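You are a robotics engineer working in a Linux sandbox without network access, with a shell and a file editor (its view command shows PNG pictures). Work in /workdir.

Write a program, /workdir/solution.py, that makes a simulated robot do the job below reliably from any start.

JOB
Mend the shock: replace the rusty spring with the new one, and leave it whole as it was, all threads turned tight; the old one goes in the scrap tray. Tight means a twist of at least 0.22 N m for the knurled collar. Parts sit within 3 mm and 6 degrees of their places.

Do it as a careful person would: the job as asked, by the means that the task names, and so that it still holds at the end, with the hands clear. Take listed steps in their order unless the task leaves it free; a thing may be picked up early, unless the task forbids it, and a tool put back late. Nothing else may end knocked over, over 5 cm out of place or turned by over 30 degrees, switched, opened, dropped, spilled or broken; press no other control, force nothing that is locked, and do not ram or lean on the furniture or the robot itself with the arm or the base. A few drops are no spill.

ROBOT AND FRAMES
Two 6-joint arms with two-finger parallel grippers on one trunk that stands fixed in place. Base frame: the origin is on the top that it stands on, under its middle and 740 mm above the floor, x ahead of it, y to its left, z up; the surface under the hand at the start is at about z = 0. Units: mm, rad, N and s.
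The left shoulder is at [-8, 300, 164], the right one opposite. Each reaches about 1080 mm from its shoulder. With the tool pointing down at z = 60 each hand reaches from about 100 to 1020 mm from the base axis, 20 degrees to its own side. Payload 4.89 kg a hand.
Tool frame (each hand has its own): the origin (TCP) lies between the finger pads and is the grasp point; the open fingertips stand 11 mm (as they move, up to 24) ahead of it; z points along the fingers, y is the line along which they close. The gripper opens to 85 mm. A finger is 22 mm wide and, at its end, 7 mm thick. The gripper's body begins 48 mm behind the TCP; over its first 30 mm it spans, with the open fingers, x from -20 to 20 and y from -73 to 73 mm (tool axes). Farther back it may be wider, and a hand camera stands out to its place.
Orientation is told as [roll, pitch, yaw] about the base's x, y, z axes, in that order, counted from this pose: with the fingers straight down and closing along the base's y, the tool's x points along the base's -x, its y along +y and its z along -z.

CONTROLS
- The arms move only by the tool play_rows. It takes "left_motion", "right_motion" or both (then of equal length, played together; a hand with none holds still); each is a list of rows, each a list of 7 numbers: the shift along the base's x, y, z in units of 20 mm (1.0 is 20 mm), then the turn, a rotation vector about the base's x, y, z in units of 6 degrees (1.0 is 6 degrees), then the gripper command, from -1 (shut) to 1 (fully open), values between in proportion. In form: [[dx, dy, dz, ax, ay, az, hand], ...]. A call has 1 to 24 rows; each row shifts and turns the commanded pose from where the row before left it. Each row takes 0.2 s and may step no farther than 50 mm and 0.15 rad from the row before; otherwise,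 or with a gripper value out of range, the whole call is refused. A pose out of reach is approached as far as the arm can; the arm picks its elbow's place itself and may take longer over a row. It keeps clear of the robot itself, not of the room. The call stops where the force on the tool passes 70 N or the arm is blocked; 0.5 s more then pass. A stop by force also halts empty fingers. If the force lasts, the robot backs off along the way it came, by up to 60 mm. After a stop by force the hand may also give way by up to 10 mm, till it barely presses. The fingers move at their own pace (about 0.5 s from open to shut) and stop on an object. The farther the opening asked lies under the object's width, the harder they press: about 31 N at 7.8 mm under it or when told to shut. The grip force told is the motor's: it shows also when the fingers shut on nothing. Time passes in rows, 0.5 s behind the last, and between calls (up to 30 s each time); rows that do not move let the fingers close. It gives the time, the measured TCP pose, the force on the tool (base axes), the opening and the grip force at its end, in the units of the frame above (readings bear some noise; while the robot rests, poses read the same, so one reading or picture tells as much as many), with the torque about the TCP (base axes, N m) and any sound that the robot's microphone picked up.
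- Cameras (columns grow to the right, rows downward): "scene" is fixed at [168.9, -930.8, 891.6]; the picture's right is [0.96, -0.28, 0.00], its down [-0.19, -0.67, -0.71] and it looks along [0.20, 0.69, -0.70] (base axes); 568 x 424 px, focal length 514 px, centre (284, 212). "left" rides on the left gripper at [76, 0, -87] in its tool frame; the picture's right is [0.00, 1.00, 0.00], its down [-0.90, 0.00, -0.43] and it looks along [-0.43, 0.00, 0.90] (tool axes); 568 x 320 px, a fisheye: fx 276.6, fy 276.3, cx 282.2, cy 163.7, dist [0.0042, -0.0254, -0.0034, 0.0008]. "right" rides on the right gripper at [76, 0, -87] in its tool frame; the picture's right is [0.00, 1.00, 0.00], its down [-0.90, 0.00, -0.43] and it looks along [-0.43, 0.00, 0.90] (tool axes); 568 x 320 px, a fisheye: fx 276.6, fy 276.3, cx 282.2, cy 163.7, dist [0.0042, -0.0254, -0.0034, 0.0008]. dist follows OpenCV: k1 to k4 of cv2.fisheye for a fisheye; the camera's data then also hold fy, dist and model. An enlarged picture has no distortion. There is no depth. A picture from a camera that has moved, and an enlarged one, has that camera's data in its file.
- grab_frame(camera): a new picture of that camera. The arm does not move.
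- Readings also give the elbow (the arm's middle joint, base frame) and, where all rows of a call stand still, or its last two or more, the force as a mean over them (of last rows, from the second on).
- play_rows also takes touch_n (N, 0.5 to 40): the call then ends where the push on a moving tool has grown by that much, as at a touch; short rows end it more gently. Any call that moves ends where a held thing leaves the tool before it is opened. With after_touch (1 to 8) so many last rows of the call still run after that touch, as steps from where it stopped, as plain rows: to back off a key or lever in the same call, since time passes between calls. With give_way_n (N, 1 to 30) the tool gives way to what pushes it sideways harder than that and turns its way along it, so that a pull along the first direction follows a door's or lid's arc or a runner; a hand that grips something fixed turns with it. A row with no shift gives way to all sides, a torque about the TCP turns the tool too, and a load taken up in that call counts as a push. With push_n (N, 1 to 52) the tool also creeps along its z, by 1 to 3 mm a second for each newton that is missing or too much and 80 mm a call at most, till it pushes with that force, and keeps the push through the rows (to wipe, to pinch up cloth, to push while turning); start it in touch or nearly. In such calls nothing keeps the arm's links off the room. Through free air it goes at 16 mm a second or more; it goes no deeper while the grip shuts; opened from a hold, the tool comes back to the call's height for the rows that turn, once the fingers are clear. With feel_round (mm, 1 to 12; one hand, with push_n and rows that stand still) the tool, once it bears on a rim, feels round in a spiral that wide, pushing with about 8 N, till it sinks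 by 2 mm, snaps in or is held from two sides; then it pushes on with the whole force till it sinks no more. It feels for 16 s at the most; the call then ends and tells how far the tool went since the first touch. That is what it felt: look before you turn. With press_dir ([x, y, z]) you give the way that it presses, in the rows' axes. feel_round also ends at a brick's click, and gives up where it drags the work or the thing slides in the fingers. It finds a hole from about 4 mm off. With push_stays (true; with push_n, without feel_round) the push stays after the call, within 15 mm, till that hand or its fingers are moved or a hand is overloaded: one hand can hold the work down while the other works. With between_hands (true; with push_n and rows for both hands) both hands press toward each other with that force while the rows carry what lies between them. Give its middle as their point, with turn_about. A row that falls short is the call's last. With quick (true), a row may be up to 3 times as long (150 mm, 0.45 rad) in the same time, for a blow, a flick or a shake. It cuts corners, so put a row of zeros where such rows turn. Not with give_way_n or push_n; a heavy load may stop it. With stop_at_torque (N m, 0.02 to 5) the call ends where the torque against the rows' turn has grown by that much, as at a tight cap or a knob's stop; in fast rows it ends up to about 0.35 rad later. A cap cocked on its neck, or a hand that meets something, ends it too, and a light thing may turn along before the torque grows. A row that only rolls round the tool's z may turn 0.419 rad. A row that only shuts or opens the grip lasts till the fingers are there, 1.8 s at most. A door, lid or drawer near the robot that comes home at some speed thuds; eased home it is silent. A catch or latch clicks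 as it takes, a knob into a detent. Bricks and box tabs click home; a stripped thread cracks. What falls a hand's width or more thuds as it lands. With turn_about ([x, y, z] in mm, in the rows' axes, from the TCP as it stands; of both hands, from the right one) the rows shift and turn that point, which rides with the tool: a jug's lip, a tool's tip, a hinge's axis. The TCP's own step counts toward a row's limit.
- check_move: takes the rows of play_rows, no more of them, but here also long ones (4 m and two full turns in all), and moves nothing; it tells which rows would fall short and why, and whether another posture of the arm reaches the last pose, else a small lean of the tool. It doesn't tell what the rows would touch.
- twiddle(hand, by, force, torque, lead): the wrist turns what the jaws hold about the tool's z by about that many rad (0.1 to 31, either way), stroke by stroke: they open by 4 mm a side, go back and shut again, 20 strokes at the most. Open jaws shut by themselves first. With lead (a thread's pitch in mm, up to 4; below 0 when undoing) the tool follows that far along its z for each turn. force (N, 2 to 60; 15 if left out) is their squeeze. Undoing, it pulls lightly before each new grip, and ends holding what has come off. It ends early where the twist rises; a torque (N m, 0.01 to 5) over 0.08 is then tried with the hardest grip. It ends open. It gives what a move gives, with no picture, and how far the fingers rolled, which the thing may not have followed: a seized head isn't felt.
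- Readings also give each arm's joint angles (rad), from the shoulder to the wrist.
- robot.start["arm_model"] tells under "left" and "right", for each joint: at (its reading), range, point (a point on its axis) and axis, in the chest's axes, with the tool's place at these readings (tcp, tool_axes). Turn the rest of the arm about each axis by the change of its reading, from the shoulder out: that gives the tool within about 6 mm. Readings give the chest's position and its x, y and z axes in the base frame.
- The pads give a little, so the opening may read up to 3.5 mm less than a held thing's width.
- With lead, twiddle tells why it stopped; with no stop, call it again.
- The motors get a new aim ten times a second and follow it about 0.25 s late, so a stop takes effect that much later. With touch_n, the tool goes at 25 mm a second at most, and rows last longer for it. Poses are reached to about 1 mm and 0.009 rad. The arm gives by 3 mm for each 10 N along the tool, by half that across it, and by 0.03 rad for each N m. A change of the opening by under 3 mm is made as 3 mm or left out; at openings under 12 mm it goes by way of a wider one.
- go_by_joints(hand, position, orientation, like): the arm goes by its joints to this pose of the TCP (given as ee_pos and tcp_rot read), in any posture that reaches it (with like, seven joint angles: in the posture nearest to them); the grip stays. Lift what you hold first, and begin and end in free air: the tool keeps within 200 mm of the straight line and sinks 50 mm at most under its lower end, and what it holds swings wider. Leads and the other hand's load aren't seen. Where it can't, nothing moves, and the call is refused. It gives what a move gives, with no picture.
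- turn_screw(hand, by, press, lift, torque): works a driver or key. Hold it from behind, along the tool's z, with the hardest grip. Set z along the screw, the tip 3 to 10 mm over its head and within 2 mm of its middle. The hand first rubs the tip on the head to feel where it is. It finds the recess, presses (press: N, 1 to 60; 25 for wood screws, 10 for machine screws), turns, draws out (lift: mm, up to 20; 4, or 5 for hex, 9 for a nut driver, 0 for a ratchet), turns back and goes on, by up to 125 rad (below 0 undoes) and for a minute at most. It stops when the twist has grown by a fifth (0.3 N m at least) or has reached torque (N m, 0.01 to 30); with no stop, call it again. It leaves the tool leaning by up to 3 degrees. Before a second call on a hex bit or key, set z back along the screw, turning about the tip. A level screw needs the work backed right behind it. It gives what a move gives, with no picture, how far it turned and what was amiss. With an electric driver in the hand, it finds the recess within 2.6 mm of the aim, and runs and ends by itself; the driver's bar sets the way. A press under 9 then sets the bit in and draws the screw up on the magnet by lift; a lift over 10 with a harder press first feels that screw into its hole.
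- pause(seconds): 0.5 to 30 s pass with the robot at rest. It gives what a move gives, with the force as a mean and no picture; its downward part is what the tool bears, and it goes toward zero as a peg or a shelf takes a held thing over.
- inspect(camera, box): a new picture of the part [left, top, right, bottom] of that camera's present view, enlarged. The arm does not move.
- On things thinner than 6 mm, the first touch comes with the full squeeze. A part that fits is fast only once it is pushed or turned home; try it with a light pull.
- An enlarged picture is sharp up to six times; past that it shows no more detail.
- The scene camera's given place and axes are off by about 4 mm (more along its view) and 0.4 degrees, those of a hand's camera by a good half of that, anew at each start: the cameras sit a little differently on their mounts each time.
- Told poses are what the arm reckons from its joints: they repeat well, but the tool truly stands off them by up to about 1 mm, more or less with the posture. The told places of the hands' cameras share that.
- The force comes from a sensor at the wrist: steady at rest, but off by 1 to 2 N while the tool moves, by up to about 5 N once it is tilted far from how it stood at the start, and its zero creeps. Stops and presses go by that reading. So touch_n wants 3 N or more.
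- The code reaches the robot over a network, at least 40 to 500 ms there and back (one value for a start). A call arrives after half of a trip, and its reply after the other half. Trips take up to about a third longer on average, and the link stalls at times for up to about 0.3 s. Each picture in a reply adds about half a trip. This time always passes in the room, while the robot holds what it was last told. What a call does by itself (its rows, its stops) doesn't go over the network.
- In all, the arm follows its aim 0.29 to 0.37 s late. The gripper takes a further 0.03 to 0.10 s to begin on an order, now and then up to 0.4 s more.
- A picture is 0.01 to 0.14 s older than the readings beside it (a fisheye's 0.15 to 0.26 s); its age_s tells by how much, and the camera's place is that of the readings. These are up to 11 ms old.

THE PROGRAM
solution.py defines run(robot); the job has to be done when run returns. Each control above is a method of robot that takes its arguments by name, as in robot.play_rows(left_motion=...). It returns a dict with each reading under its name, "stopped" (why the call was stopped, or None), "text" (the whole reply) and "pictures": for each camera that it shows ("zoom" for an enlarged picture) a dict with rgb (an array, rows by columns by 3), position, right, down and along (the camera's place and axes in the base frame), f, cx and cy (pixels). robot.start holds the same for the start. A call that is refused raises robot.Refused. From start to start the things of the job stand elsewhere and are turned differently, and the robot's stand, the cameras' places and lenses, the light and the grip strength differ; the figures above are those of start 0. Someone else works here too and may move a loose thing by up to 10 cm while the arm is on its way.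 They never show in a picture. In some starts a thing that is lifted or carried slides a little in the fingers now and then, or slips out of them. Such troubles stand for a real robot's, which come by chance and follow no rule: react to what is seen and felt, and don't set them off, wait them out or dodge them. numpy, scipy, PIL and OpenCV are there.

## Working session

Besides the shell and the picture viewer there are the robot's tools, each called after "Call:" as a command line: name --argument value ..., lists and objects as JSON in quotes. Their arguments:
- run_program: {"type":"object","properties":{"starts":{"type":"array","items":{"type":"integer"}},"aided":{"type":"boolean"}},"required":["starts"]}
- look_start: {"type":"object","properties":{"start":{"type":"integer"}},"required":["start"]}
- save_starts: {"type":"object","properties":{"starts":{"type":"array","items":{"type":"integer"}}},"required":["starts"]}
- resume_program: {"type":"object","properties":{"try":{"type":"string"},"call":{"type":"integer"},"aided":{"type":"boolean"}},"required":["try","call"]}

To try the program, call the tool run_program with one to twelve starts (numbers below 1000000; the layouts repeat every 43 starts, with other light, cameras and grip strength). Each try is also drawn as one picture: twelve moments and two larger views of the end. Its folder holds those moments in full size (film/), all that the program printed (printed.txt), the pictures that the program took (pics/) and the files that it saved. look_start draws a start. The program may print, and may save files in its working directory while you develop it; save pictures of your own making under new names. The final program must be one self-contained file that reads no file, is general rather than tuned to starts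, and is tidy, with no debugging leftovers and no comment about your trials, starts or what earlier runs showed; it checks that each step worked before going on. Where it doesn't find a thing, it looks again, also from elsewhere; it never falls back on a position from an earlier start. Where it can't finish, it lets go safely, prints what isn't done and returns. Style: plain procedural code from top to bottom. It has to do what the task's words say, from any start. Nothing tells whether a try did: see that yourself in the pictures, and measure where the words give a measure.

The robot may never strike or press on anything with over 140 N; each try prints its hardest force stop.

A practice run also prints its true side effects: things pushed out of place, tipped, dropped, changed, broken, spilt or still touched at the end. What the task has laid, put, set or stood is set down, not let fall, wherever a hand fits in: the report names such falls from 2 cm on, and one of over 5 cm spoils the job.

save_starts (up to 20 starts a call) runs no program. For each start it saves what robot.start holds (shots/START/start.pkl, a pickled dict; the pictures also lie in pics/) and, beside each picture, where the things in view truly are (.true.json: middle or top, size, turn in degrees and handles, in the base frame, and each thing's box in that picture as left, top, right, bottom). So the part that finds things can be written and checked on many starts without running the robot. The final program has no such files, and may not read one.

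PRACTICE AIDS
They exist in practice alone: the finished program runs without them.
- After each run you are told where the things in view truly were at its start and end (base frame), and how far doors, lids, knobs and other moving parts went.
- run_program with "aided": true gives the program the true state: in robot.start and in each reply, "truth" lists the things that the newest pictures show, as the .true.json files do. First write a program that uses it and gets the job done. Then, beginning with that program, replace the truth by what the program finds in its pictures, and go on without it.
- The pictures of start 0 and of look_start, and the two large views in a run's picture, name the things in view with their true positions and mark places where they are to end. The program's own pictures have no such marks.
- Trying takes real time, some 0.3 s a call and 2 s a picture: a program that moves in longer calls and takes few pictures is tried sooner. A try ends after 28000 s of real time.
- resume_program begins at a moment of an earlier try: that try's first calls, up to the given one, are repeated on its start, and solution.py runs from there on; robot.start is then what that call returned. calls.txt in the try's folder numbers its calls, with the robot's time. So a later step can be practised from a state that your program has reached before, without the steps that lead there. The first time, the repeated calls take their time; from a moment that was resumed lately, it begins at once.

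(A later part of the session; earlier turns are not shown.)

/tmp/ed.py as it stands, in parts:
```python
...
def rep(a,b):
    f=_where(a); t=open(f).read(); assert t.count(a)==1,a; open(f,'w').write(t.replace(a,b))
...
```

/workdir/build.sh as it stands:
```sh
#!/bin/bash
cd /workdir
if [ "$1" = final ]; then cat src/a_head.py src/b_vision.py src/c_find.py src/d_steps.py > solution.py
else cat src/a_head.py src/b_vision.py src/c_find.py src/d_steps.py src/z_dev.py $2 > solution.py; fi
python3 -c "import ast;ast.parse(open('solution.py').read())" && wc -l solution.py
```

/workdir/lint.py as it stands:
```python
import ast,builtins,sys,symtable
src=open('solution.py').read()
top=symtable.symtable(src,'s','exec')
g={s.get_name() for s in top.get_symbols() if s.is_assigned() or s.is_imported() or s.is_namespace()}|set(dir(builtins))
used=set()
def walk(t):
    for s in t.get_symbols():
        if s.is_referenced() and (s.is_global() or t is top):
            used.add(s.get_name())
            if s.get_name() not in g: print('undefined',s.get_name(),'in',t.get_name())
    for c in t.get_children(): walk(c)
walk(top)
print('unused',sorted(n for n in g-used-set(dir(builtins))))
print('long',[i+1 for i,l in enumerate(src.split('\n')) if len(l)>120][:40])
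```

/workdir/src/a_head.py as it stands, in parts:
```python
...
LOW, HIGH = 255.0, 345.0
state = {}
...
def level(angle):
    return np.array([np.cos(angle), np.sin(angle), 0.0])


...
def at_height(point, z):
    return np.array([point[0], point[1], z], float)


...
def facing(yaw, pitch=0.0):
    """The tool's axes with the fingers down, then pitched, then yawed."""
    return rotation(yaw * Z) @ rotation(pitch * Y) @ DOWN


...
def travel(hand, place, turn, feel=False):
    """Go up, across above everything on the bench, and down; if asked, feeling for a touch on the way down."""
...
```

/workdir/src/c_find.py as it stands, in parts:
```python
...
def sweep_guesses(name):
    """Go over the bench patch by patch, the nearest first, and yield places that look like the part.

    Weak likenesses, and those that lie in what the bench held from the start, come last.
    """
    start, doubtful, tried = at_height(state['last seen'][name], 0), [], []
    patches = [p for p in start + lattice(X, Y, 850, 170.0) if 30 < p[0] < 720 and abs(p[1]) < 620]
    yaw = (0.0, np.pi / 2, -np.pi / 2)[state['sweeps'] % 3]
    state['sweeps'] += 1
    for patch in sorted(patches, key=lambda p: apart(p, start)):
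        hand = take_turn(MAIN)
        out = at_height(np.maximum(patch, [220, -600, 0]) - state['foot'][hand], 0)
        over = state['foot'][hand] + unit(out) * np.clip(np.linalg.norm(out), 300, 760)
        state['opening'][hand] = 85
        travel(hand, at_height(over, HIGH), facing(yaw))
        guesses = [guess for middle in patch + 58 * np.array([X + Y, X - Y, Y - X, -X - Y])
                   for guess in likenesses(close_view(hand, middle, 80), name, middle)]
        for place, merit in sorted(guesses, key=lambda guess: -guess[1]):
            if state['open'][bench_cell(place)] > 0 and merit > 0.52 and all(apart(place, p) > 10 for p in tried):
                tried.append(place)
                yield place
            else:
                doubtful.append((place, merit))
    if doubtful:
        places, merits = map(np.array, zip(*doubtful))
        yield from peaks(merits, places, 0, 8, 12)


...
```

```bash
cd /workdir; sed -n 330,620p src/d_steps.py
```

```text
    if depth_in(state['tray'][1], where(name)[0]) > -60:
        find_tray()
    return take_from_bench(name)


def pick_up(name):
    """Get the part into the left hand with the fingers straight down, by way of a free spot if need be."""
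    for _ in range(4):
        hand = take(name)
        if hand == MAIN and abs(resting_pitch(name)) < 0.15 and abs(state['in hand'][1][1, 2]) < 0.15:
            return
        lay_aside(hand)
    raise Trouble(f'the {name} could not be taken the right way up')


# ---------------------------------------------------------------- the steps: taking the shock apart

def make_room(_):
    stand_by(MAIN, 400)
    take_turn(MAIN)


def find_shock_and_tray(_):
    survey()
    state['tray'] = tray_in(state['views'])
    if state['tray'] is None:
        raise Trouble('the scrap tray was not found')
    if not any(measure_shock(guess) for guess in shock_guesses()):
        raise Trouble('the shock was not found')
    for name in PARTS.keys() - {'new spring'}:
        state['lies'][name], state['last seen'][name] = seat(name), seat(name)[0]
    state['last seen']['new spring'] = next(iter(colour_guesses('new spring')), HIGH * Z)
    map_bench()


def remove(name):
    if on_shock(where(name)[0]):
        lay_aside(take(name))


def note_wire_end(name):
    pose = look_on_shock(name)
    if pose is not None:
        state['lies'][name], state['wire end'] = (seat(name)[0], pose[1]), bearing(pose[1][:, 0])


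def in_tray(name):
    """Whether the part stands or lies on the floor of the tray."""
    place, turn = where(name)
    if on_shock(place):
        return False
    find_tray()
    return (depth_in(state['tray'][1], place) > 16 and place[2] < (60 if upright(turn) else 36)
            and not 0.15 < abs(turn[2, 2]) < 0.97)


def stand_in_tray(name):
    pick_up(name)
    set_down(MAIN, [(find_tray(), 0.0)], TRAY_FLOOR)
    state['lies'][name] = look_for(name, state['last seen'][name], 22) or state['lies'][name]
    if not in_tray(name):
        raise Trouble(f'the {name} is not in the tray')


def scrap(name):
    if not in_tray(name):
        stand_in_tray(name)


def check_tray(name):
    """Look once more; if the part has only fallen into the tray, set it down there properly."""
    forget(name)
    if name in state['fallen'] or not in_tray(name):
        stand_in_tray(name)


# ---------------------------------------------------------------- the steps: putting the shock together

def carrying_pose(middle, yaw):
    """The tool pose at this yaw that puts the held part's middle here, the right way up."""
    name = state['held'][MAIN]
    pitch = resting_pitch(name)
    turn = facing(yaw, pitch if abs(pitch) > 0.025 or name == 'new spring' else 0.0)
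    return middle - turn @ state['in hand'][0], turn


def bring(name, middle, yaw, pitch, slide):
    """Carry the held part here, and see that it has not swung or slid in the fingers by more than this."""
    travel(MAIN, *carrying_pose(middle, yaw))
    if not check_hold(MAIN):
        raise Trouble(f'the {name} is not seen in the fingers')
    if abs(resting_pitch(name)) > pitch or not slide[0] < state['in hand'][0][2] - PARTS[name]['ahead'] < slide[1]:
        raise Trouble(f'the {name} has shifted too far in the fingers')


def slide_on(name, yaw, height):
    """Lower the held ring or spring over the shock's body till its middle rests at this height; True if so."""
    above = at_height(state['shock'], 216 + PARTS[name]['on_bench'])
    bring(name, above, yaw, 0.15, (-7, 2 if name == 'new spring' else 7))
    settle(MAIN, *carrying_pose(above, yaw))
    end, free = aim(MAIN)[2] - above[2] + height, force(MAIN)
    for _ in range(8):
        touched = aim(MAIN)[2] > end + 6 and go(MAIN, at_height(aim(MAIN), end + 5), step=3.0, touch_n=5)
        if not (touched or go(MAIN, at_height(aim(MAIN), end - 5), step=1.0, touch_n=4)):
            return False
        if tcp(MAIN)[2] < end + 2.5:
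            return True
        go(MAIN, aim(MAIN) - 2 * Z, rest=2)
        go(MAIN, aim(MAIN) + 4 * Z + 0.8 * unit((force(MAIN) - free) * [1, 1, 0]))
    raise Trouble(f'the {name} catches on its way down')


def check_seat(name):
    """The part was felt to reach its place; see that it has stayed there."""
    state['lies'][name] = look_on_shock(name) or seat(name)
    if not seated(name):
        raise Trouble(f'the {name} is not on its seat')


def fit_loose_part(name):
    if seated(name) and name not in state['fallen']:
        return
    pick_up(name)
    yaw = spring_yaw(state['in hand'][1]) if name == 'new spring' else state['shock yaw']
    roll = np.clip(wrist_roll(MAIN, state['shock'], facing(yaw)), -2.9, 2.9)
    if not slide_on(name, middle_yaw(MAIN, state['shock']) + roll, PARTS[name]['on_shock']):
        raise Trouble(f'the {name} met no seat')
    release(MAIN)
    check_seat(name)


def screw_stroke(angle, sink, rate):
    """Turn the collar down its thread. Gives the angle turned, and whether the twist rose."""
    before = wrist_roll(MAIN, *state['aim'][MAIN])
    stopped = spin(MAIN, -angle, -sink, rate, stop_at_torque=0.2)
    return before - wrist_roll(MAIN, *state['aim'][MAIN]), stopped


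def screw_on_collar(name):
    home = PARTS[name]['on_shock']
    pick_up(name)
    if not slide_on(name, middle_yaw(MAIN, state['shock']) + 2.7, home + THREAD_ANGLE * THREAD_LEAD):
        make_safe()
        turn_over(name)
        raise Trouble('the collar met no thread, so it has been turned over')
    leave(MAIN)
    go(MAIN, aim(MAIN) - 1.2 * Z)
    turned, _ = screw_stroke(5.4, 5.4 * THREAD_LEAD, 0.3)
    if comes_away():
        note_hold(MAIN, name, *held_pose(MAIN))
        raise Trouble('the collar did not catch the thread')
    for _ in range(11):
        left = max(THREAD_ANGLE - turned, 0)
        wind_back(home + left * THREAD_LEAD + 0.3, 2.7)
        grip(MAIN, name)
        angle = min(5.4, left - 1.5) if left > 3.5 else 5.4
        more, stopped = screw_stroke(angle, min(angle, left) * THREAD_LEAD, 0.4 if left > 3.5 else 0.1)
        turned += more
        if stopped and turned > THREAD_ANGLE - 5:
            break
    else:
        raise Trouble('the collar does not run down to the washer')
    for torque in (TIGHT_TORQUE, TIGHT_TORQUE, 0.8 * TIGHT_TORQUE):
        wind_back(home + 0.3, 1.0)
        reply = command('twiddle', hand=MAIN, by=2.0, force=30, torque=torque, lead=1.5)
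        state['aim'][MAIN], state['opening'][MAIN] = (tcp(MAIN), tool_axes(MAIN)), jaw_gap(MAIN)
        if 'rose to the torque asked' in reply['text']:
            go(MAIN, at_height(state['shock'], LOW), facing(yaw_of(tool_axes(MAIN))), step=20)
            check_seat(name)
            return
    raise Trouble('the collar does not come tight')


def push_bush_in(name):
    if seated(name):
        return
    pick_up(name)
    home, out = seat(name)[0], bush_way(name)
    yaw = bearing(out * np.sign(state['in hand'][1][0, 2]))
    bring(name, home + 14 * out + 45 * Z, yaw, 0.25, (-8, 5))
    place, turn = carrying_pose(home, yaw)
    if (turn @ state['in hand'][1][:, 2]) @ out > -0.95 or not 1.5 < (place + 17 * turn[:, 2] - home) @ out < 14:
        raise Trouble(f'the {name} has shifted too far in the fingers')
    go(MAIN, place + 14 * out + 45 * Z, turn)
    go(MAIN, place + 14 * out, step=15)
    for aside, up in ((0, -0.7), (0, -2.1), (0, 0.7), (1.5, -0.7), (-1.5, -0.7), (0, -3.4), (0, 2.1)):
        target = place + aside * np.cross(Z, out) + up * Z
        settle(MAIN, target + 9 * out, turn)
        go(MAIN, target - 4 * out, step=1.0, touch_n=11)
        if (tcp(MAIN) - target) @ out < 2.8:
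            go(MAIN, aim(MAIN) - 3.5 * out, step=1.0)
            go(MAIN, aim(MAIN) + out * max((tcp(MAIN) - aim(MAIN)) @ out, 0))
            release(MAIN)
            check_seat(name)
            return
        go(MAIN, target + 9 * out, step=3)
    raise Trouble(f'the {name} does not go into the eye')


def squeeze_bushes_home(_):
    """Pinch both bushes end to end; their width together tells whether they are home."""
    for name in BUSHES:
        push_bush_in(name)
    place = state['shock'] + 14 * Z
    turn = min((facing(state['shock yaw'] + a) for a in (0, np.pi)), key=lambda t: abs(wrist_roll(MAIN, place, t)))
    reach_down(take_turn(MAIN), place, turn, 64, 22)
    jaws(MAIN, 0)
    if jaw_gap(MAIN) > BUSHES_WIDTH + 0.4:
        for side in (1, -1, 0):
            go(MAIN, place + 3 * side * bush_way(BUSHES[0]), step=1.5)
    width = jaw_gap(MAIN)
    jaws(MAIN, 64)
    popped = 'pop' in state['reply']['text']
    go(MAIN, at_height(place, LOW), step=20)
    if popped or abs(width - BUSHES_WIDTH) > 0.7:
        for name in BUSHES:
            forget(name)
        raise Trouble(f'the bushes are not home: they measure {width:.1f} mm end to end')


def clear_hands(_):
    stand_by(take_turn(MAIN), 300)


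# ---------------------------------------------------------------- the job

STEPS = [
    ('make room for the left arm', make_room, None),
    ('find the shock and the scrap tray', find_shock_and_tray, None),
    ('find the new spring', find, 'new spring'),
    ('pull out the first bush', remove, 'first bush'),
    ('pull out the second bush', remove, 'second bush'),
    ('take off the collar', remove, 'collar'),
    ('lift off the washer', remove, 'washer'),
    ('see how the rusty spring is turned', note_wire_end, 'rusty spring'),
    ('put the rusty spring in the scrap tray', scrap, 'rusty spring'),
    ('fit the new spring', fit_loose_part, 'new spring'),
    ('fit the washer', fit_loose_part, 'washer'),
    ('screw the collar tight', screw_on_collar, 'collar'),
    ('push in the first bush', push_bush_in, 'first bush'),
    ('push in the second bush', push_bush_in, 'second bush'),
    ('squeeze the bushes home', squeeze_bushes_home, None),
    ('see that the rusty spring is still in the tray', check_tray, 'rusty spring'),
]


def begin(robot):
    start = robot.start
    chest, chest_axes = np.array(start['chest position']), np.array(start['chest axes'])
    state.update({'robot': robot, 'reply': start, 'aim': {}, 'opening': {}, 'held': {}, 'foot': {}, 'mount': {},
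                  'lens': {}, 'lies': dict.fromkeys(PARTS), 'last seen': {}, 'at work': set(SIDE), 'wire end': 0.0,
                  'surveys': 0, 'sweeps': 0, 'fallen': set(), 'failed': [], 'chosen': (MAIN, np.zeros(3), DOWN),
                  'open': np.full(BENCH.shape[:2], 500.0)})
    for hand in SIDE:
        state['aim'][hand] = (tcp(hand), tool_axes(hand))
        state['opening'][hand], state['held'][hand], state['mount'][hand] = 85, None, np.zeros(3)
        state['foot'][hand] = chest + np.array(start['arm_model'][hand]['point'][0]) @ chest_axes
        pic, turn = picture(hand, start['pictures'][hand]), tool_axes(hand)
        state['lens'][hand] = dict(pic, eye=(pic['eye'] - tcp(hand)) @ turn, axes=pic['axes'] @ turn)


def attempt(title, step, name):
    """Do a step. After a failure the hands let go safely, the part is looked for anew and the step begins again."""
    for _ in range(8):
        try:
            step(name)
            return True
        except Trouble as trouble:
            print(f'Trying to {title}: {trouble}.')
            state['failed'].append(state['chosen'])
            if name:
                forget(name)
            make_safe()
    return False


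def run(robot):
    begin(robot)
    for number, (title, step, name) in enumerate(STEPS):
        if not attempt(title, step, name):
            print('Not done: ' + '; '.join(entry[0] for entry in STEPS[number:]) + '.')
            break
    else:
        print('The shock is mended and the rusty spring is in the scrap tray.')
    attempt('take the hands clear', clear_hands, None)
```

```bash
cd /workdir; ls /tmp/ed.py && cat /tmp/ed.py; cp -r src src_v2e; python3 - <<'E'
exec(open('/tmp/ed.py').read())
rep("""    yaw = (0.0, np.pi / 2, -np.pi / 2)[state['sweeps'] % 3]
""","""    yaws = np.roll([0.0, np.pi / 2, -np.pi / 2], -state['sweeps'])
""")
rep("""        travel(hand, at_height(over, HIGH), facing(yaw))
        guesses""","""        travel(hand, at_height(over, HIGH), facing(next((y for y in yaws if (patch - over) @ level(y) > -25), yaws[0])))
        guesses""")
E
grep -n "yaws" src/c_find.py | tail -4; cat src/x_hard.py; cat src/x_sweep.py; cat src/z_dev.py
```

```text
/tmp/ed.py
def sub(f,a,b):
    f='/workdir/src/'+f
    s=open(f).read(); assert s.count(a)==1,(f,a,s.count(a)); open(f,'w').write(s.replace(a,b))
def between(f,a,b,new):
    f='/workdir/src/'+f
    s=open(f).read(); i=s.index(a); j=s.index(b,i+1); open(f,'w').write(s[:i]+new+s[j:])
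import glob
def _where(s):
    r=[f for f in sorted(glob.glob('/workdir/src/[a-d]_*.py')) if s in open(f).read()]
    assert len(r)==1,(s,r); return r[0]
def rep(a,b):
    f=_where(a); t=open(f).read(); assert t.count(a)==1,a; open(f,'w').write(t.replace(a,b))
def span(a,b,new):
    f=_where(a); t=open(f).read(); i=t.index(a); j=t.index(b,i); open(f,'w').write(t[:i]+new+t[j:])
456:            for other, yaw in zip(fits, yaws):
461:            yaws.append(yaw_of(turn))
539:    yaws = np.roll([0.0, np.pi / 2, -np.pi / 2], -state['sweeps'])
546:        travel(hand, at_height(over, HIGH), facing(next((y for y in yaws if (patch - over) @ level(y) > -25), yaws[0])))

_rng = np.random.default_rng(); _free = free_spots; _DONE = set(); _lay_aside = lay_aside
KINDS = ['trunk', 'trunk', 'plate', 'tray', 'leaflet', 'far']
def _spots(name, kind):
    r = 12 if name in BUSHES else 27
    if kind == 'trunk':
        return [(_rng.uniform(57 + r, 115) * level(_rng.uniform(-1.5, 1.2)), 10.0 * k) for k in range(3)]
    room = np.minimum(state['open'], state['bare'] + 40)
    cand = BENCH[(room > r + 14) & (BENCH[..., 0] > 100)]
    for n, p in state['lies'].items():
        if p is not None and not on_shock(p[0]) and n != name: cand = cand[apart(cand, p[0]) > 75]
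    dp, dt = -depth_in(plate(), cand), -depth_in(state['tray'][1], cand)
    ok = (dp > r + 3) & (dt > r + 3) & (apart(cand, state['foot'][MAIN]) < 760)
    sel = {'plate': dp < r + 12, 'tray': dt < r + 14, 'leaflet': (state['open'][bench_cell(cand)] < r + 30) & (apart(cand, state['shock']) < 380),
           'far': (apart(cand, state['shock']) > 250) & (apart(cand, state['shock']) < 420)}[kind]
    cand = cand[ok & sel]
    return [(cand[i], 10.0 * k) for k, i in enumerate(_rng.choice(len(cand), 3))]
def lay_aside(hand):
    name = state['held'][hand]
    if name in _DONE or 'spring' in name: return _lay_aside(hand)
    _DONE.add(name); kind = _rng.choice(KINDS)
    spots = [s for s in _spots(name, kind) if all(p is None or apart(p[0], s[0]) > 62 for p in state['lies'].values())]
    try: set_down(hand, spots)
    except Trouble as t:
        _log('!!! HARD SPOT FAILED', kind, t)
        if state['held'][hand]: return _lay_aside(hand)
        raise
    _log('!!! HARD SPOT', name, kind, _r(state['lies'][name][0]))
    state['hidden'] = state.get('hidden', []) + [name]
_find = find
def find(name):
    if name in state.get('hidden', []):
        state['hidden'].remove(name); forget(name)
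        p = state['last seen'][name] + _rng.uniform(50, 100) * level(_rng.uniform(0, 6.28)); p[0] = max(p[0], 130)
        state['last seen'][name] = p; _log('!!! MOVED', name, _r(p))
    return _find(name)

_rng = np.random.default_rng(); _free = free_spots; _K = [0]
def free_spots(name):
    room = np.minimum(state['open'], state['bare'] + 30)
    cand = BENCH[(room > 34) & (BENCH[..., 0] > 130) & (apart(BENCH, state['foot'][MAIN]) < 720)]
    for n, p in state['lies'].items():
        if p is not None and not on_shock(p[0]) and n != name: cand = cand[apart(cand, p[0]) > 75]
    dp, dt = -depth_in(plate(), cand), -depth_in(state['tray'][1], cand)
    r = 30 if name in BUSHES else 42
    ok = (dp > r - 5) & (dt > r)
    _K[0] += 1
    if _K[0] % 2: sel = ok & (dp < r + 10)
    else: sel = ok & ((dt < r + 8) | (state['open'][bench_cell(cand)] < 50)) & (apart(cand, state['shock']) < 330)
    cand = cand[sel]
    return [(cand[i], 0.0) for i in _rng.choice(len(cand), 2)]
def _sweeps(_):
    for name in ('first bush', 'second bush', 'washer'):
        lies = state['lies'][name]; state['lies'][name] = None
        start = at_height(lies[0], 0) + 95 * level(_rng.uniform(0, 6.28)); start[0] = max(start[0], 60)
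        patches = [p for p in start + lattice(X, Y, 850, 170.0) if 30 < p[0] < 720 and abs(p[1]) < 620]
        yaw = (0.0, np.pi / 2, -np.pi / 2)[state['sweeps'] % 3]; state['sweeps'] += 1
        for patch in sorted(patches, key=lambda p: apart(p, start))[:3]:
            hand = MAIN
            out = at_height(np.maximum(patch, [220, -600, 0]) - state['foot'][hand], 0)
            over = state['foot'][hand] + unit(out) * np.clip(np.linalg.norm(out), 300, 760)
            state['opening'][hand] = 85
            travel(hand, at_height(over, HIGH), facing(yaw))
            for middle in patch + 58 * np.array([X + Y, X - Y, Y - X, -X - Y]):
                close_view(hand, middle, 80)
        state['lies'][name] = lies
    pickle.dump(state['lies'], open('lies.pkl', 'wb'))
STEPS[7:] = [('sweeps', _sweeps, None)]


# ======================= development logging (not part of the final program)
import sys, pickle, time, traceback, builtins, copy
_LOG = open('log.txt', 'w')
def _log(*a):
    _LOG.write(' '.join(str(x) for x in a) + '\n'); _LOG.flush()
def print(*a):
    _log('PRINT', *a); builtins.print(*a)
def _r(v, n=1): return np.round(np.asarray(v, float), n).tolist()
_N = [0]; _TRUTH = [None]
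class _Proxy:
    def __init__(s, robot): s._r = robot; s.start = robot.start; s.Refused = robot.Refused
    def __getattr__(s, name):
        f = getattr(s._r, name)
        def g(**kw):
            r = f(**kw); _N[0] += 1
            if r.get('truth') and r.get('pictures'): _TRUTH[0] = r['truth']
            if name in ('inspect', 'grab_frame'):
                _log('  #%d' % _N[0], name, kw.get('camera'))
            else:
                h = kw.get('hand') or ('left' if 'left_motion' in kw else 'right')
                ex = ' | '.join(l for l in r['text'].split('\n') if not l.startswith(('t:', 'left_', 'right_', 'chest', 'right joints', 'left joints', 'stops so far')))
                ex = ex.replace('the force on the tool changed by as much as was asked; the commanded pose now lies on the row\'s line, as far along as the tool got', 'TOUCH')
                _log('  #%d' % _N[0], r['t'], h[0], r[h + '_ee_pos'], r[h + '_tcp_rot'], 'F', r[h + '_wrist_force'], 'Tz', r[h + '_wrist_torque'][2], 'w', r[h + '_grip_width'], r[h + '_finger_force'], ex[:300])
            return r
        return g
def _true(name):
    key = {'collar': 'knurled collar', 'washer': 'nylon washer', 'first bush': 'eye bush', 'second bush': 'eye bush', 'shock': 'knurled collar'}.get(name, name)
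    return [(t['centre'], t['yaw'], t['tilt']) for t in (_TRUTH[0] or []) if t['name'] == key]
def _pose(p, t): return '%s ax %s ph %d' % (_r(p), _r(t[:, 2], 3), np.degrees(bearing(t[:, 0])))
def _wrap(name, after):
    f = globals()[name]
    def g(*a, **k):
        t0 = time.process_time(); out = f(*a, **k)
        if name == 'fit_resting' and sys._getframe(1).f_code.co_name != 'look_for': return out
        try: _log('*', name, after(out, *a, **k), 'cpu %.1f' % (time.process_time() - t0))
        except Exception: _log('*', name, 'logfail', traceback.format_exc())
        return out
    globals()[name] = g
_SH = []
_refine = refine
def refine(*a, **k):
    out = _refine(*a, **k); _SH.append(round(out[2], 2))
    if sys._getframe(1).f_code.co_name == 'take_from_bench': _log('* precheck', _r(out[0] - a[2]), _sh())
    return out
def _sh():
    s = list(_SH)[-8:]; _SH.clear(); return s
_wrap('fit_shock', lambda o, *a: '%s %.2f %s' % (_pose(o[0], o[1]), o[2], _sh()))
_wrap('measure_shock', lambda o, *a: '%s shock %s yaw %.3f mount %s true %s' % (o, _r(state.get('shock', [0]), 2), state.get('shock yaw', 9), _r(state['mount'][MAIN], 2), _true('shock')))
_wrap('fit_resting', lambda o, pic, name, *a: sys._getframe(2).f_code.co_name + ' ' + '%s %s %.2f %s true %s' % (name, _pose(o[0], o[1]), o[2], _sh(), _true(name)))
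_wrap('look_on_shock', lambda o, name, *a: '%s %s %s true %s' % (name, o and _pose(*o), _sh(), _true(name)))
_wrap('look_for_perched', lambda o, name, *a: '%s %s %s true %s' % (name, o and _pose(*o), _sh(), _true(name)))
_wrap('check_hold', lambda o, h: '%s inhand %s world %s %s true %s' % (state['held'][h], _pose(*state['in hand']), _r(tcp(h) + tool_axes(h) @ state['in hand'][0]), _sh(), _true(state['held'][h])))
_wrap('tray_in', lambda o, v: '%s true %s' % (o is not None and _r(o[0]), _true('scrap tray')))
_wrap('shock_guesses', lambda o: _r(o))
_wrap('colour_guesses', lambda o, n: '%s %s' % (n, _r(o)))
_wrap('clearest', lambda o, hands, n, opts, opening, target=None: '%s %s %s yaw %d pitch %.2f crowd %.0f from %s' % (n, o[0], _r(o[1]), np.degrees(yaw_of(o[2])), np.arcsin(o[2][2, 0]), crowding(o[0], n, o[1], o[2], opening, target), sys._getframe(2).f_code.co_name))
_wrap('likenesses', lambda o, pic, n, p: '%s patch %s -> %s true %s' % (n, _r(p), [(_r(f[0], 0), round(float(f[1]), 2)) for f in o], _true(n)))
def _dump_maps(o):
    pickle.dump({k: state[k] for k in ('bare', 'open', 'shock', 'tray', 'foot')}, open('maps.pkl', 'wb')); return ''
_wrap('map_bench', _dump_maps)
_close_view = close_view
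def close_view(hand, target, half):
    pic = _close_view(hand, target, half)
    f = sys._getframe(1)
    loc = {k: v for k, v in f.f_locals.items() if isinstance(v, (str, int, float, np.ndarray))}
    rec = dict(caller=f.f_code.co_name, locals=loc, hand=hand, tcp=tcp(hand), axes=tool_axes(hand), truth=_TRUTH[0], gap=jaw_gap(hand),
               pic=dict(pic, rgb=cv2.imencode('.png', pic['rgb'].astype(np.uint8))[1]),
               state={k: copy.deepcopy(state.get(k)) for k in ('shock', 'shock yaw', 'wire end', 'in hand', 'held', 'lies', 'tray', 'foot', 'mount')})
    pickle.dump(rec, open('view_%04d.pkl' % _N[0], 'wb'))
    return pic
_go = go
def go(hand, place, turn=None, **k):
    if apart(aim(hand), place) > 30 and min(aim(hand)[2], place[2]) < 250: _log('!!! LOW MOVE', _r(aim(hand)), _r(place), ''.join(traceback.format_stack(limit=4)))
    return _go(hand, place, turn, **k)
_attempt = attempt
def attempt(title, step, arguments):
    _log('STEP', title, 'call', _N[0], 't', state['reply']['t'])
    if DEV_SAVE:
        pickle.dump({k: v for k, v in state.items() if k not in ('robot', 'views', 'reply')}, open('state_%d.pkl' % _N[0], 'wb'))
    return _attempt(title, step, arguments)
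_run = run
DEV_SAVE = False
def run(robot):
    try: _run(_Proxy(robot))
    except Exception:
        _log(traceback.format_exc()); raise
```

```bash
cd /workdir; cat src/b_vision.py
```

```text
# ---------------------------------------------------------------- pictures

def picture(hand, raw):
    """A hand camera's picture, with the camera's place corrected by its measured mounting error."""
    axes = np.array([raw['right'], raw['down'], raw['along']], float)
    return dict(rgb=np.asarray(raw['rgb'], np.float32), axes=axes,
                eye=np.array(raw['position'], float) + state['mount'][hand] @ axes,
                f=np.array([raw['f'], raw.get('fy', raw['f'])], float),
                c=np.array([raw['cx'], raw['cy']], float), dist=raw.get('dist'))


def project(pic, points):
    q = (np.asarray(points, float) - pic['eye']) @ pic['axes'].T
    if pic['dist'] is None:
        return q[..., :2] / np.maximum(q[..., 2:], 1.0) * pic['f'] + pic['c'] - 0.5
    off = np.maximum(np.hypot(q[..., 0], q[..., 1]), 1e-9)
    angle = np.minimum(np.arctan2(off, q[..., 2]), 1.5)
    bent = angle * np.polyval(list(pic['dist'])[::-1] + [1.0], angle ** 2)
    return q[..., :2] * (bent / off)[..., None] * pic['f'] + pic['c'] - 0.5


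def wide_view(hand):
    return picture(hand, command('grab_frame', camera=hand)['pictures'][hand])


def close_view(hand, target, half):
    """An enlarged picture of what lies within half of the target."""
    lens, turn = state['lens'][hand], tool_axes(hand)
    camera = dict(lens, eye=tcp(hand) + turn @ lens['eye'], axes=lens['axes'] @ turn.T)
    size = np.array(lens['rgb'].shape[1::-1])
    span = int(np.clip(half * lens['f'][0] / np.linalg.norm(target - camera['eye']), 40, size[1] // 2 - 1))
    u, v = (int(c) for c in np.clip(project(camera, target), span, size - span))
    reply = command('inspect', camera=hand, box=[u - span, v - span, u + span, v + span])
    return picture(hand, reply['pictures']['zoom'])


def balanced(pic):
    """The picture in hue, saturation and value, with the bench's grey as white."""
    if 'hsv' not in pic:
        rgb = cv2.GaussianBlur(pic['rgb'], (0, 0), 0.8)
        pixels = rgb[::3, ::3].reshape(-1, 3)
        grey = pixels[(pixels.min(1) > 0.7 * pixels.max(1)) & (pixels.max(1) > 45)]
        white = np.median(grey, axis=0) if len(grey) > 300 else np.full(3, 120.0)
        pic['hsv'] = cv2.cvtColor((rgb / white).astype(np.float32), cv2.COLOR_RGB2HSV)
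    return pic['hsv']


def colour_mask(pic, colour):
    low, high, saturation = COLOURS[colour]
    hsv = balanced(pic)
    hue = (hsv[..., 0] + 180) % 360 - 180
    return ((hue > low) & (hue < high) & (hsv[..., 1] > saturation) & (hsv[..., 2] > 0.14)).astype(np.float32)


def sample(image, uv, outside=0.0):
    flat = uv.reshape(-1, 2).astype(np.float32)
    block = np.resize(flat, (len(flat) // 1024 + 1, 1024, 2))
    got = cv2.remap(image, block, None, cv2.INTER_LINEAR, borderValue=(outside,) * 3)
    return got.reshape((-1,) + image.shape[2:])[:len(flat)].reshape(uv.shape[:-1] + image.shape[2:])


def in_frame(pic, uv, margin=3):
    height, width = pic['rgb'].shape[:2]
    return np.all((uv > margin) & (uv < np.array([width, height]) - 1 - margin), axis=-1)


# ---------------------------------------------------------------- outlines of the parts

def hidden_by(tubes, points, eye, depths):
    """Which points have one of the tubes in front of them, at one of these depths toward the eye."""
    rays = points[:, None] + unit(eye - points)[:, None] * depths[:, None]
    hidden = np.zeros(len(points), bool)
    for axis, low, high, outer, inner in tubes:
        along = rays[..., axis]
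        off = np.sqrt(np.maximum((rays ** 2).sum(-1) - along ** 2, 0))
        hidden |= ((along > low - 0.05) & (along < high + 0.05) & (off < outer - 0.1) & (off > inner + 0.1)).any(1)
    return hidden


def tube_outline(tubes, eye):
    """Visible rim and contour points of a set of tubes, with their tangents, as seen from eye."""
    points, tangents = [], []
    for axis, low, high, outer, inner in tubes:
        w, u, v = np.roll(np.eye(3), -axis, axis=0)
        for radius in (outer, inner)[:1 + (inner > 0)]:
            a = np.linspace(0, 2 * np.pi, int(12 + 2 * radius), endpoint=False)[:, None]
            for end in (low, high):
                points.append(end * w + radius * (np.cos(a) * u + np.sin(a) * v))
                tangents.append(np.cos(a) * v - np.sin(a) * u)
        off = np.hypot(eye @ u, eye @ v)
        if off > 1.2 * outer:
            along = np.linspace(low + 1, high - 1, int((high - low) / 2))[:, None]
            for a in np.arctan2(eye @ v, eye @ u) + np.array([-1, 1]) * np.arccos(outer / off):
                points.append(along * w + outer * (np.cos(a) * u + np.sin(a) * v))
                tangents.append(np.tile(w, (len(along), 1)))
    points, tangents = np.vstack(points), np.vstack(tangents)
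    hidden = hidden_by(tubes, points, eye, np.r_[0.7:6:0.7, 6:60:1.5])
    return points[~hidden], tangents[~hidden]


def coil(turn):
    """The middle of the spring's wire, so many turns below its upper end."""
    drop = np.interp(turn, [0, 1, COIL_TURNS - 1, COIL_TURNS], [0, 7.2, SPRING_LENGTH - 7.2, SPRING_LENGTH])
    a = -2 * np.pi * turn
    return np.stack([COIL_RADIUS * np.cos(a), COIL_RADIUS * np.sin(a), SPRING_LENGTH / 2 - drop], -1)


def coil_outline(eye):
    """Visible contour points of the spring's wire, whose ends are ground flat, with their tangents."""
    turn = np.tile(np.arange(0.02, COIL_TURNS, 1 / 36), 2)
    middle, tangents = coil(turn), unit(coil(turn + 0.001) - coil(turn))
    side = WIRE_RADIUS * unit(np.cross(tangents, eye - middle)) * np.repeat([1, -1], len(turn) // 2)[:, None]
    points = middle + side
    ground = np.abs(points[:, 2]) > SPRING_LENGTH / 2
    outward = unit(middle * [1, 1, 0])
    depth = np.sign(middle[:, 2]) * SPRING_LENGTH / 2 - middle[:, 2]
    half = np.sign((side * outward).sum(1)) * np.sqrt(np.maximum(WIRE_RADIUS ** 2 - depth ** 2, 0))
    points[ground] = (middle + half[:, None] * outward + depth[:, None] * Z)[ground]
    to_wire = coil(np.arange(0, COIL_TURNS, 1 / 60))[None] - points[:, None]
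    ahead = np.einsum('pwk,pk->pw', to_wire, unit(eye - points))
    hidden = ((ahead > 1) & ((to_wire ** 2).sum(-1) - ahead ** 2 < (WIRE_RADIUS - 0.25) ** 2)).any(1)
    hidden &= ~(ground & (points[:, 2] * (eye[2] - points[:, 2]) > 0))
    return points[~hidden], tangents[~hidden]


def in_sight(pic, points):
    """Which points are not behind the shock's body, if the picture is one of the shock."""
    if 'shock' not in pic:
        return np.ones(len(points), bool)
    origin, axes = pic['shock']
    return ~hidden_by(SHAPES['body'], (points - origin) @ axes, (pic['eye'] - origin) @ axes, np.r_[3:120:4.0])


def outline(pic, shape, place, turn):
    """The edges that a part in this pose shows: points in the base frame, pixels and pixel normals."""
    eye = (pic['eye'] - place) @ turn
    points, tangents = coil_outline(eye) if shape == 'spring' else tube_outline(SHAPES[shape], eye)
    clear = in_sight(pic, place + points @ turn.T)
    points, tangents = place + points[clear] @ turn.T, tangents[clear] @ turn.T
    uv = project(pic, points)
    along = unit(project(pic, points + 0.1 * tangents) - uv)
    return points, uv, np.stack([-along[:, 1], along[:, 0]], -1)


# ---------------------------------------------------------------- fitting outlines to a picture

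def gradients(image, blur):
    image = cv2.GaussianBlur(image * (110 / max(float(np.median(image)), 30)), (0, 0), blur)
    return cv2.Sobel(image, cv2.CV_32F, 1, 0) / 8, cv2.Sobel(image, cv2.CV_32F, 0, 1) / 8


def edge_strength(gx, gy, nx, ny):
    across = np.sqrt(((gx * nx + gy * ny) ** 2).mean(-1))
    along = np.sqrt(((gy * nx - gx * ny) ** 2).mean(-1))
    return np.maximum(across - along, 0)


def refine(pic, shape, place, turn, shifts, spins, reach=3.0):
    """Pull a pose onto the picture's edges. Gives the pose and the share of the outline that is found."""
    if 'slopes' not in pic:
        pic['slopes'] = gradients(pic['rgb'], 1.2)
    scale = pic['f'][0] / np.linalg.norm(place - pic['eye'])
    share = 0.0
    for span in (reach, reach, reach * 0.6, 1.3, 1.0, 0.8, 0.7):
        points, uv, normals = outline(pic, shape, place, turn)
        seen = in_frame(pic, uv)
        if seen.sum() < max(20, 0.4 * len(seen)):
            return place, turn, 0.0
        points, uv, normals = points[seen], uv[seen], normals[seen]
        width = max(span * scale, 2.0)
        steps = np.arange(-np.ceil(width), np.ceil(width) + 0.1, 0.5)
        across = uv[:, None] + normals[:, None] * steps[:, None]
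        gx, gy = (sample(g, across) for g in pic['slopes'])
        strength = edge_strength(gx, gy, normals[:, 0, None, None], normals[:, 1, None, None])
        peak = (strength[:, 1:-1] >= strength[:, :-2]) & (strength[:, 1:-1] > strength[:, 2:])
        merit = peak * np.sqrt(strength[:, 1:-1]) * np.exp(-(steps[1:-1] / width) ** 2)
        best = merit.argmax(1) + 1
        found = strength[np.arange(len(best)), best] * (merit.max(1) > 0)
        miss, trust = steps[best], found ** 2 / (found ** 2 + 1.2 ** 2)
        moves = [np.tile(s, (len(points), 1)) for s in shifts] + [np.cross(s, points - place) / 25 for s in spins]
        slope = np.stack([((project(pic, points + 0.1 * m) - uv) * normals).sum(1) / 0.1 for m in moves], 1)
        change = np.zeros(len(moves))
        for _ in range(4):
            weight = trust / (1 + ((miss - slope @ change) / (0.45 * width)) ** 2)
            change = np.linalg.solve(slope.T * weight @ slope + scale ** 2 * 0.2 * np.eye(len(moves)),
                                     slope.T * weight @ miss)
        share = float(np.mean(trust * (np.abs(miss - slope @ change) < max(0.5 * scale, 1.2))))
        place = place + change[:len(shifts)] @ np.array(shifts)
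        if len(spins):
            turn = rotation(change[len(shifts):] @ np.array(spins) / 25) @ turn
    return place, turn, share


def edge_scores(pic, shape, poses, offsets, step):
    """For each pose and offset, how much of the outline lies on edges of the picture."""
    shrink = min(1.0, 1.5 * np.linalg.norm(poses[0][0] - pic['eye']) / (step * pic['f'][0]))
    gx, gy = gradients(cv2.resize(pic['rgb'], None, fx=shrink, fy=shrink, interpolation=cv2.INTER_AREA), 0.6)
    maps = np.array([edge_strength(gx, gy, np.cos(a), np.sin(a)) for a in np.arange(12) * np.pi / 12], np.float32)
    maps = np.pad(maps / (maps + 4), ((0, 0), (1, 1), (1, 1)))
    scores = []
    for place, turn in poses:
        points, _, normals = outline(pic, shape, place, turn)
        bins = np.round(np.arctan2(normals[:, 1], normals[:, 0]) * 12 / np.pi).astype(int) % 12
        every = max(1, len(points) // 90)
        uv = np.round((project(pic, points[::every] + offsets[:, None]) + 0.5) * shrink + 0.5).astype(int)
        rows, columns = uv[..., 1].clip(0, maps.shape[1] - 1), uv[..., 0].clip(0, maps.shape[2] - 1)
        scores.append(maps[bins[::every], rows, columns].mean(1))
    return np.array(scores)


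def search(pic, shape, poses, offsets, step):
    """The poses, each at its best offset, the likeliest first."""
    scores = edge_scores(pic, shape, poses, offsets, step)
    return [(poses[i][0] + offsets[scores[i].argmax()], poses[i][1]) for i in np.argsort(-scores.max(1))]


def lattice(first, second, reach, step):
    a, b = np.meshgrid(*[np.arange(-(reach // step), reach // step + 1) * step] * 2)
    near = np.hypot(a, b) <= reach + 0.01
    return a[near, None] * first + b[near, None] * second


def peaks(score, places, least, count, spacing=60):
    """The places of the highest scores, no two of them close together."""
    score, found = score.copy(), []
    while len(found) < count and score.max() > least:
        found.append(places[np.unravel_index(score.argmax(), score.shape)])
        score[apart(places, found[-1]) < spacing] = least
    return found


def best_fit(fits):
    return max(fits, key=lambda fit: fit[2])


def fit_wire_end(pic, place):
    """Refine an upright spring's pose. Its outline hardly tells how it is turned; the step at its wire's end does."""
    fit = best_fit(refine(pic, 'spring', place, rotation(a * Z), [X, Y, Z], [Z], 2.0) for a in all_round(8))
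    ways = np.array([level(a) for a in np.radians(np.arange(-2, 362))])
    ring = fit[0] + SPRING_LENGTH / 2 * Z + (COIL_RADIUS + np.linspace(-2.6, 2.6, 9))[:, None, None] * ways
    strip = np.log(sample(pic['rgb'], project(pic, ring))[..., 0] + 12)
    clear = cv2.erode(in_sight(pic, ring.reshape(-1, 3)).reshape(9, -1).astype(np.uint8), np.ones((5, 21)))
    step = np.abs(np.median((strip[:, :-4] + strip[:, 1:-3] - strip[:, 3:-1] - strip[:, 4:]) * clear[:, 2:-2], axis=0))
    ends = [(fit, 0.0)] + [(refine(pic, 'spring', fit[0], rotation(bearing(way) * Z), [X, Y, Z], []),
                            step[(ways[2:-2] @ way).argmax()]) for way in peaks(step, ways[2:-2], 0, 4, 0.3)]
    return max(ends, key=lambda end: end[0][2] + 0.4 * min(end[1], 0.5))[0]
```

```bash
cd /workdir; python3 - <<'E'
exec(open('/tmp/ed.py').read())
rep("""        state['opening'][hand] = 85
        travel(hand, at_height(over, HIGH), facing(next((y for y in yaws if (patch - over) @ level(y) > -25), yaws[0])))
""","""        yaw = next((yaw for yaw in yaws if (patch - over) @ level(yaw) > -25), yaws[0])
        state['opening'][hand] = 85
        travel(hand, at_height(over, HIGH), facing(yaw))
""")
E
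./build.sh final && python3 lint.py; ./build.sh; cat lg.sh
```

```text
1741 solution.py
unused ['run']
long []
1829 solution.py
#!/bin/bash
# lg.sh RUNDIR [from-pattern] [to-pattern] [width]: compact log
grep -v '^  #' $1/log.txt | sed -n "/${2:-STEP}/,\$p" | sed "1!{/${3:-NEVER}/q}" | grep -v 'clearest.*look_for' | sed 's/np.float64//g; s/(the readings are from.*//; s/\[0\.[0-9]*, [0-9., ]*\] true/true/; s/ cpu [0-9.]*$//; s/\.0\([],)]\)/\1/g; s/first bush/b1/g; s/second bush/b2/g; s/fit_resting look_for/fit/; s/, /,/g' | cut -c1-${4:-160}
```

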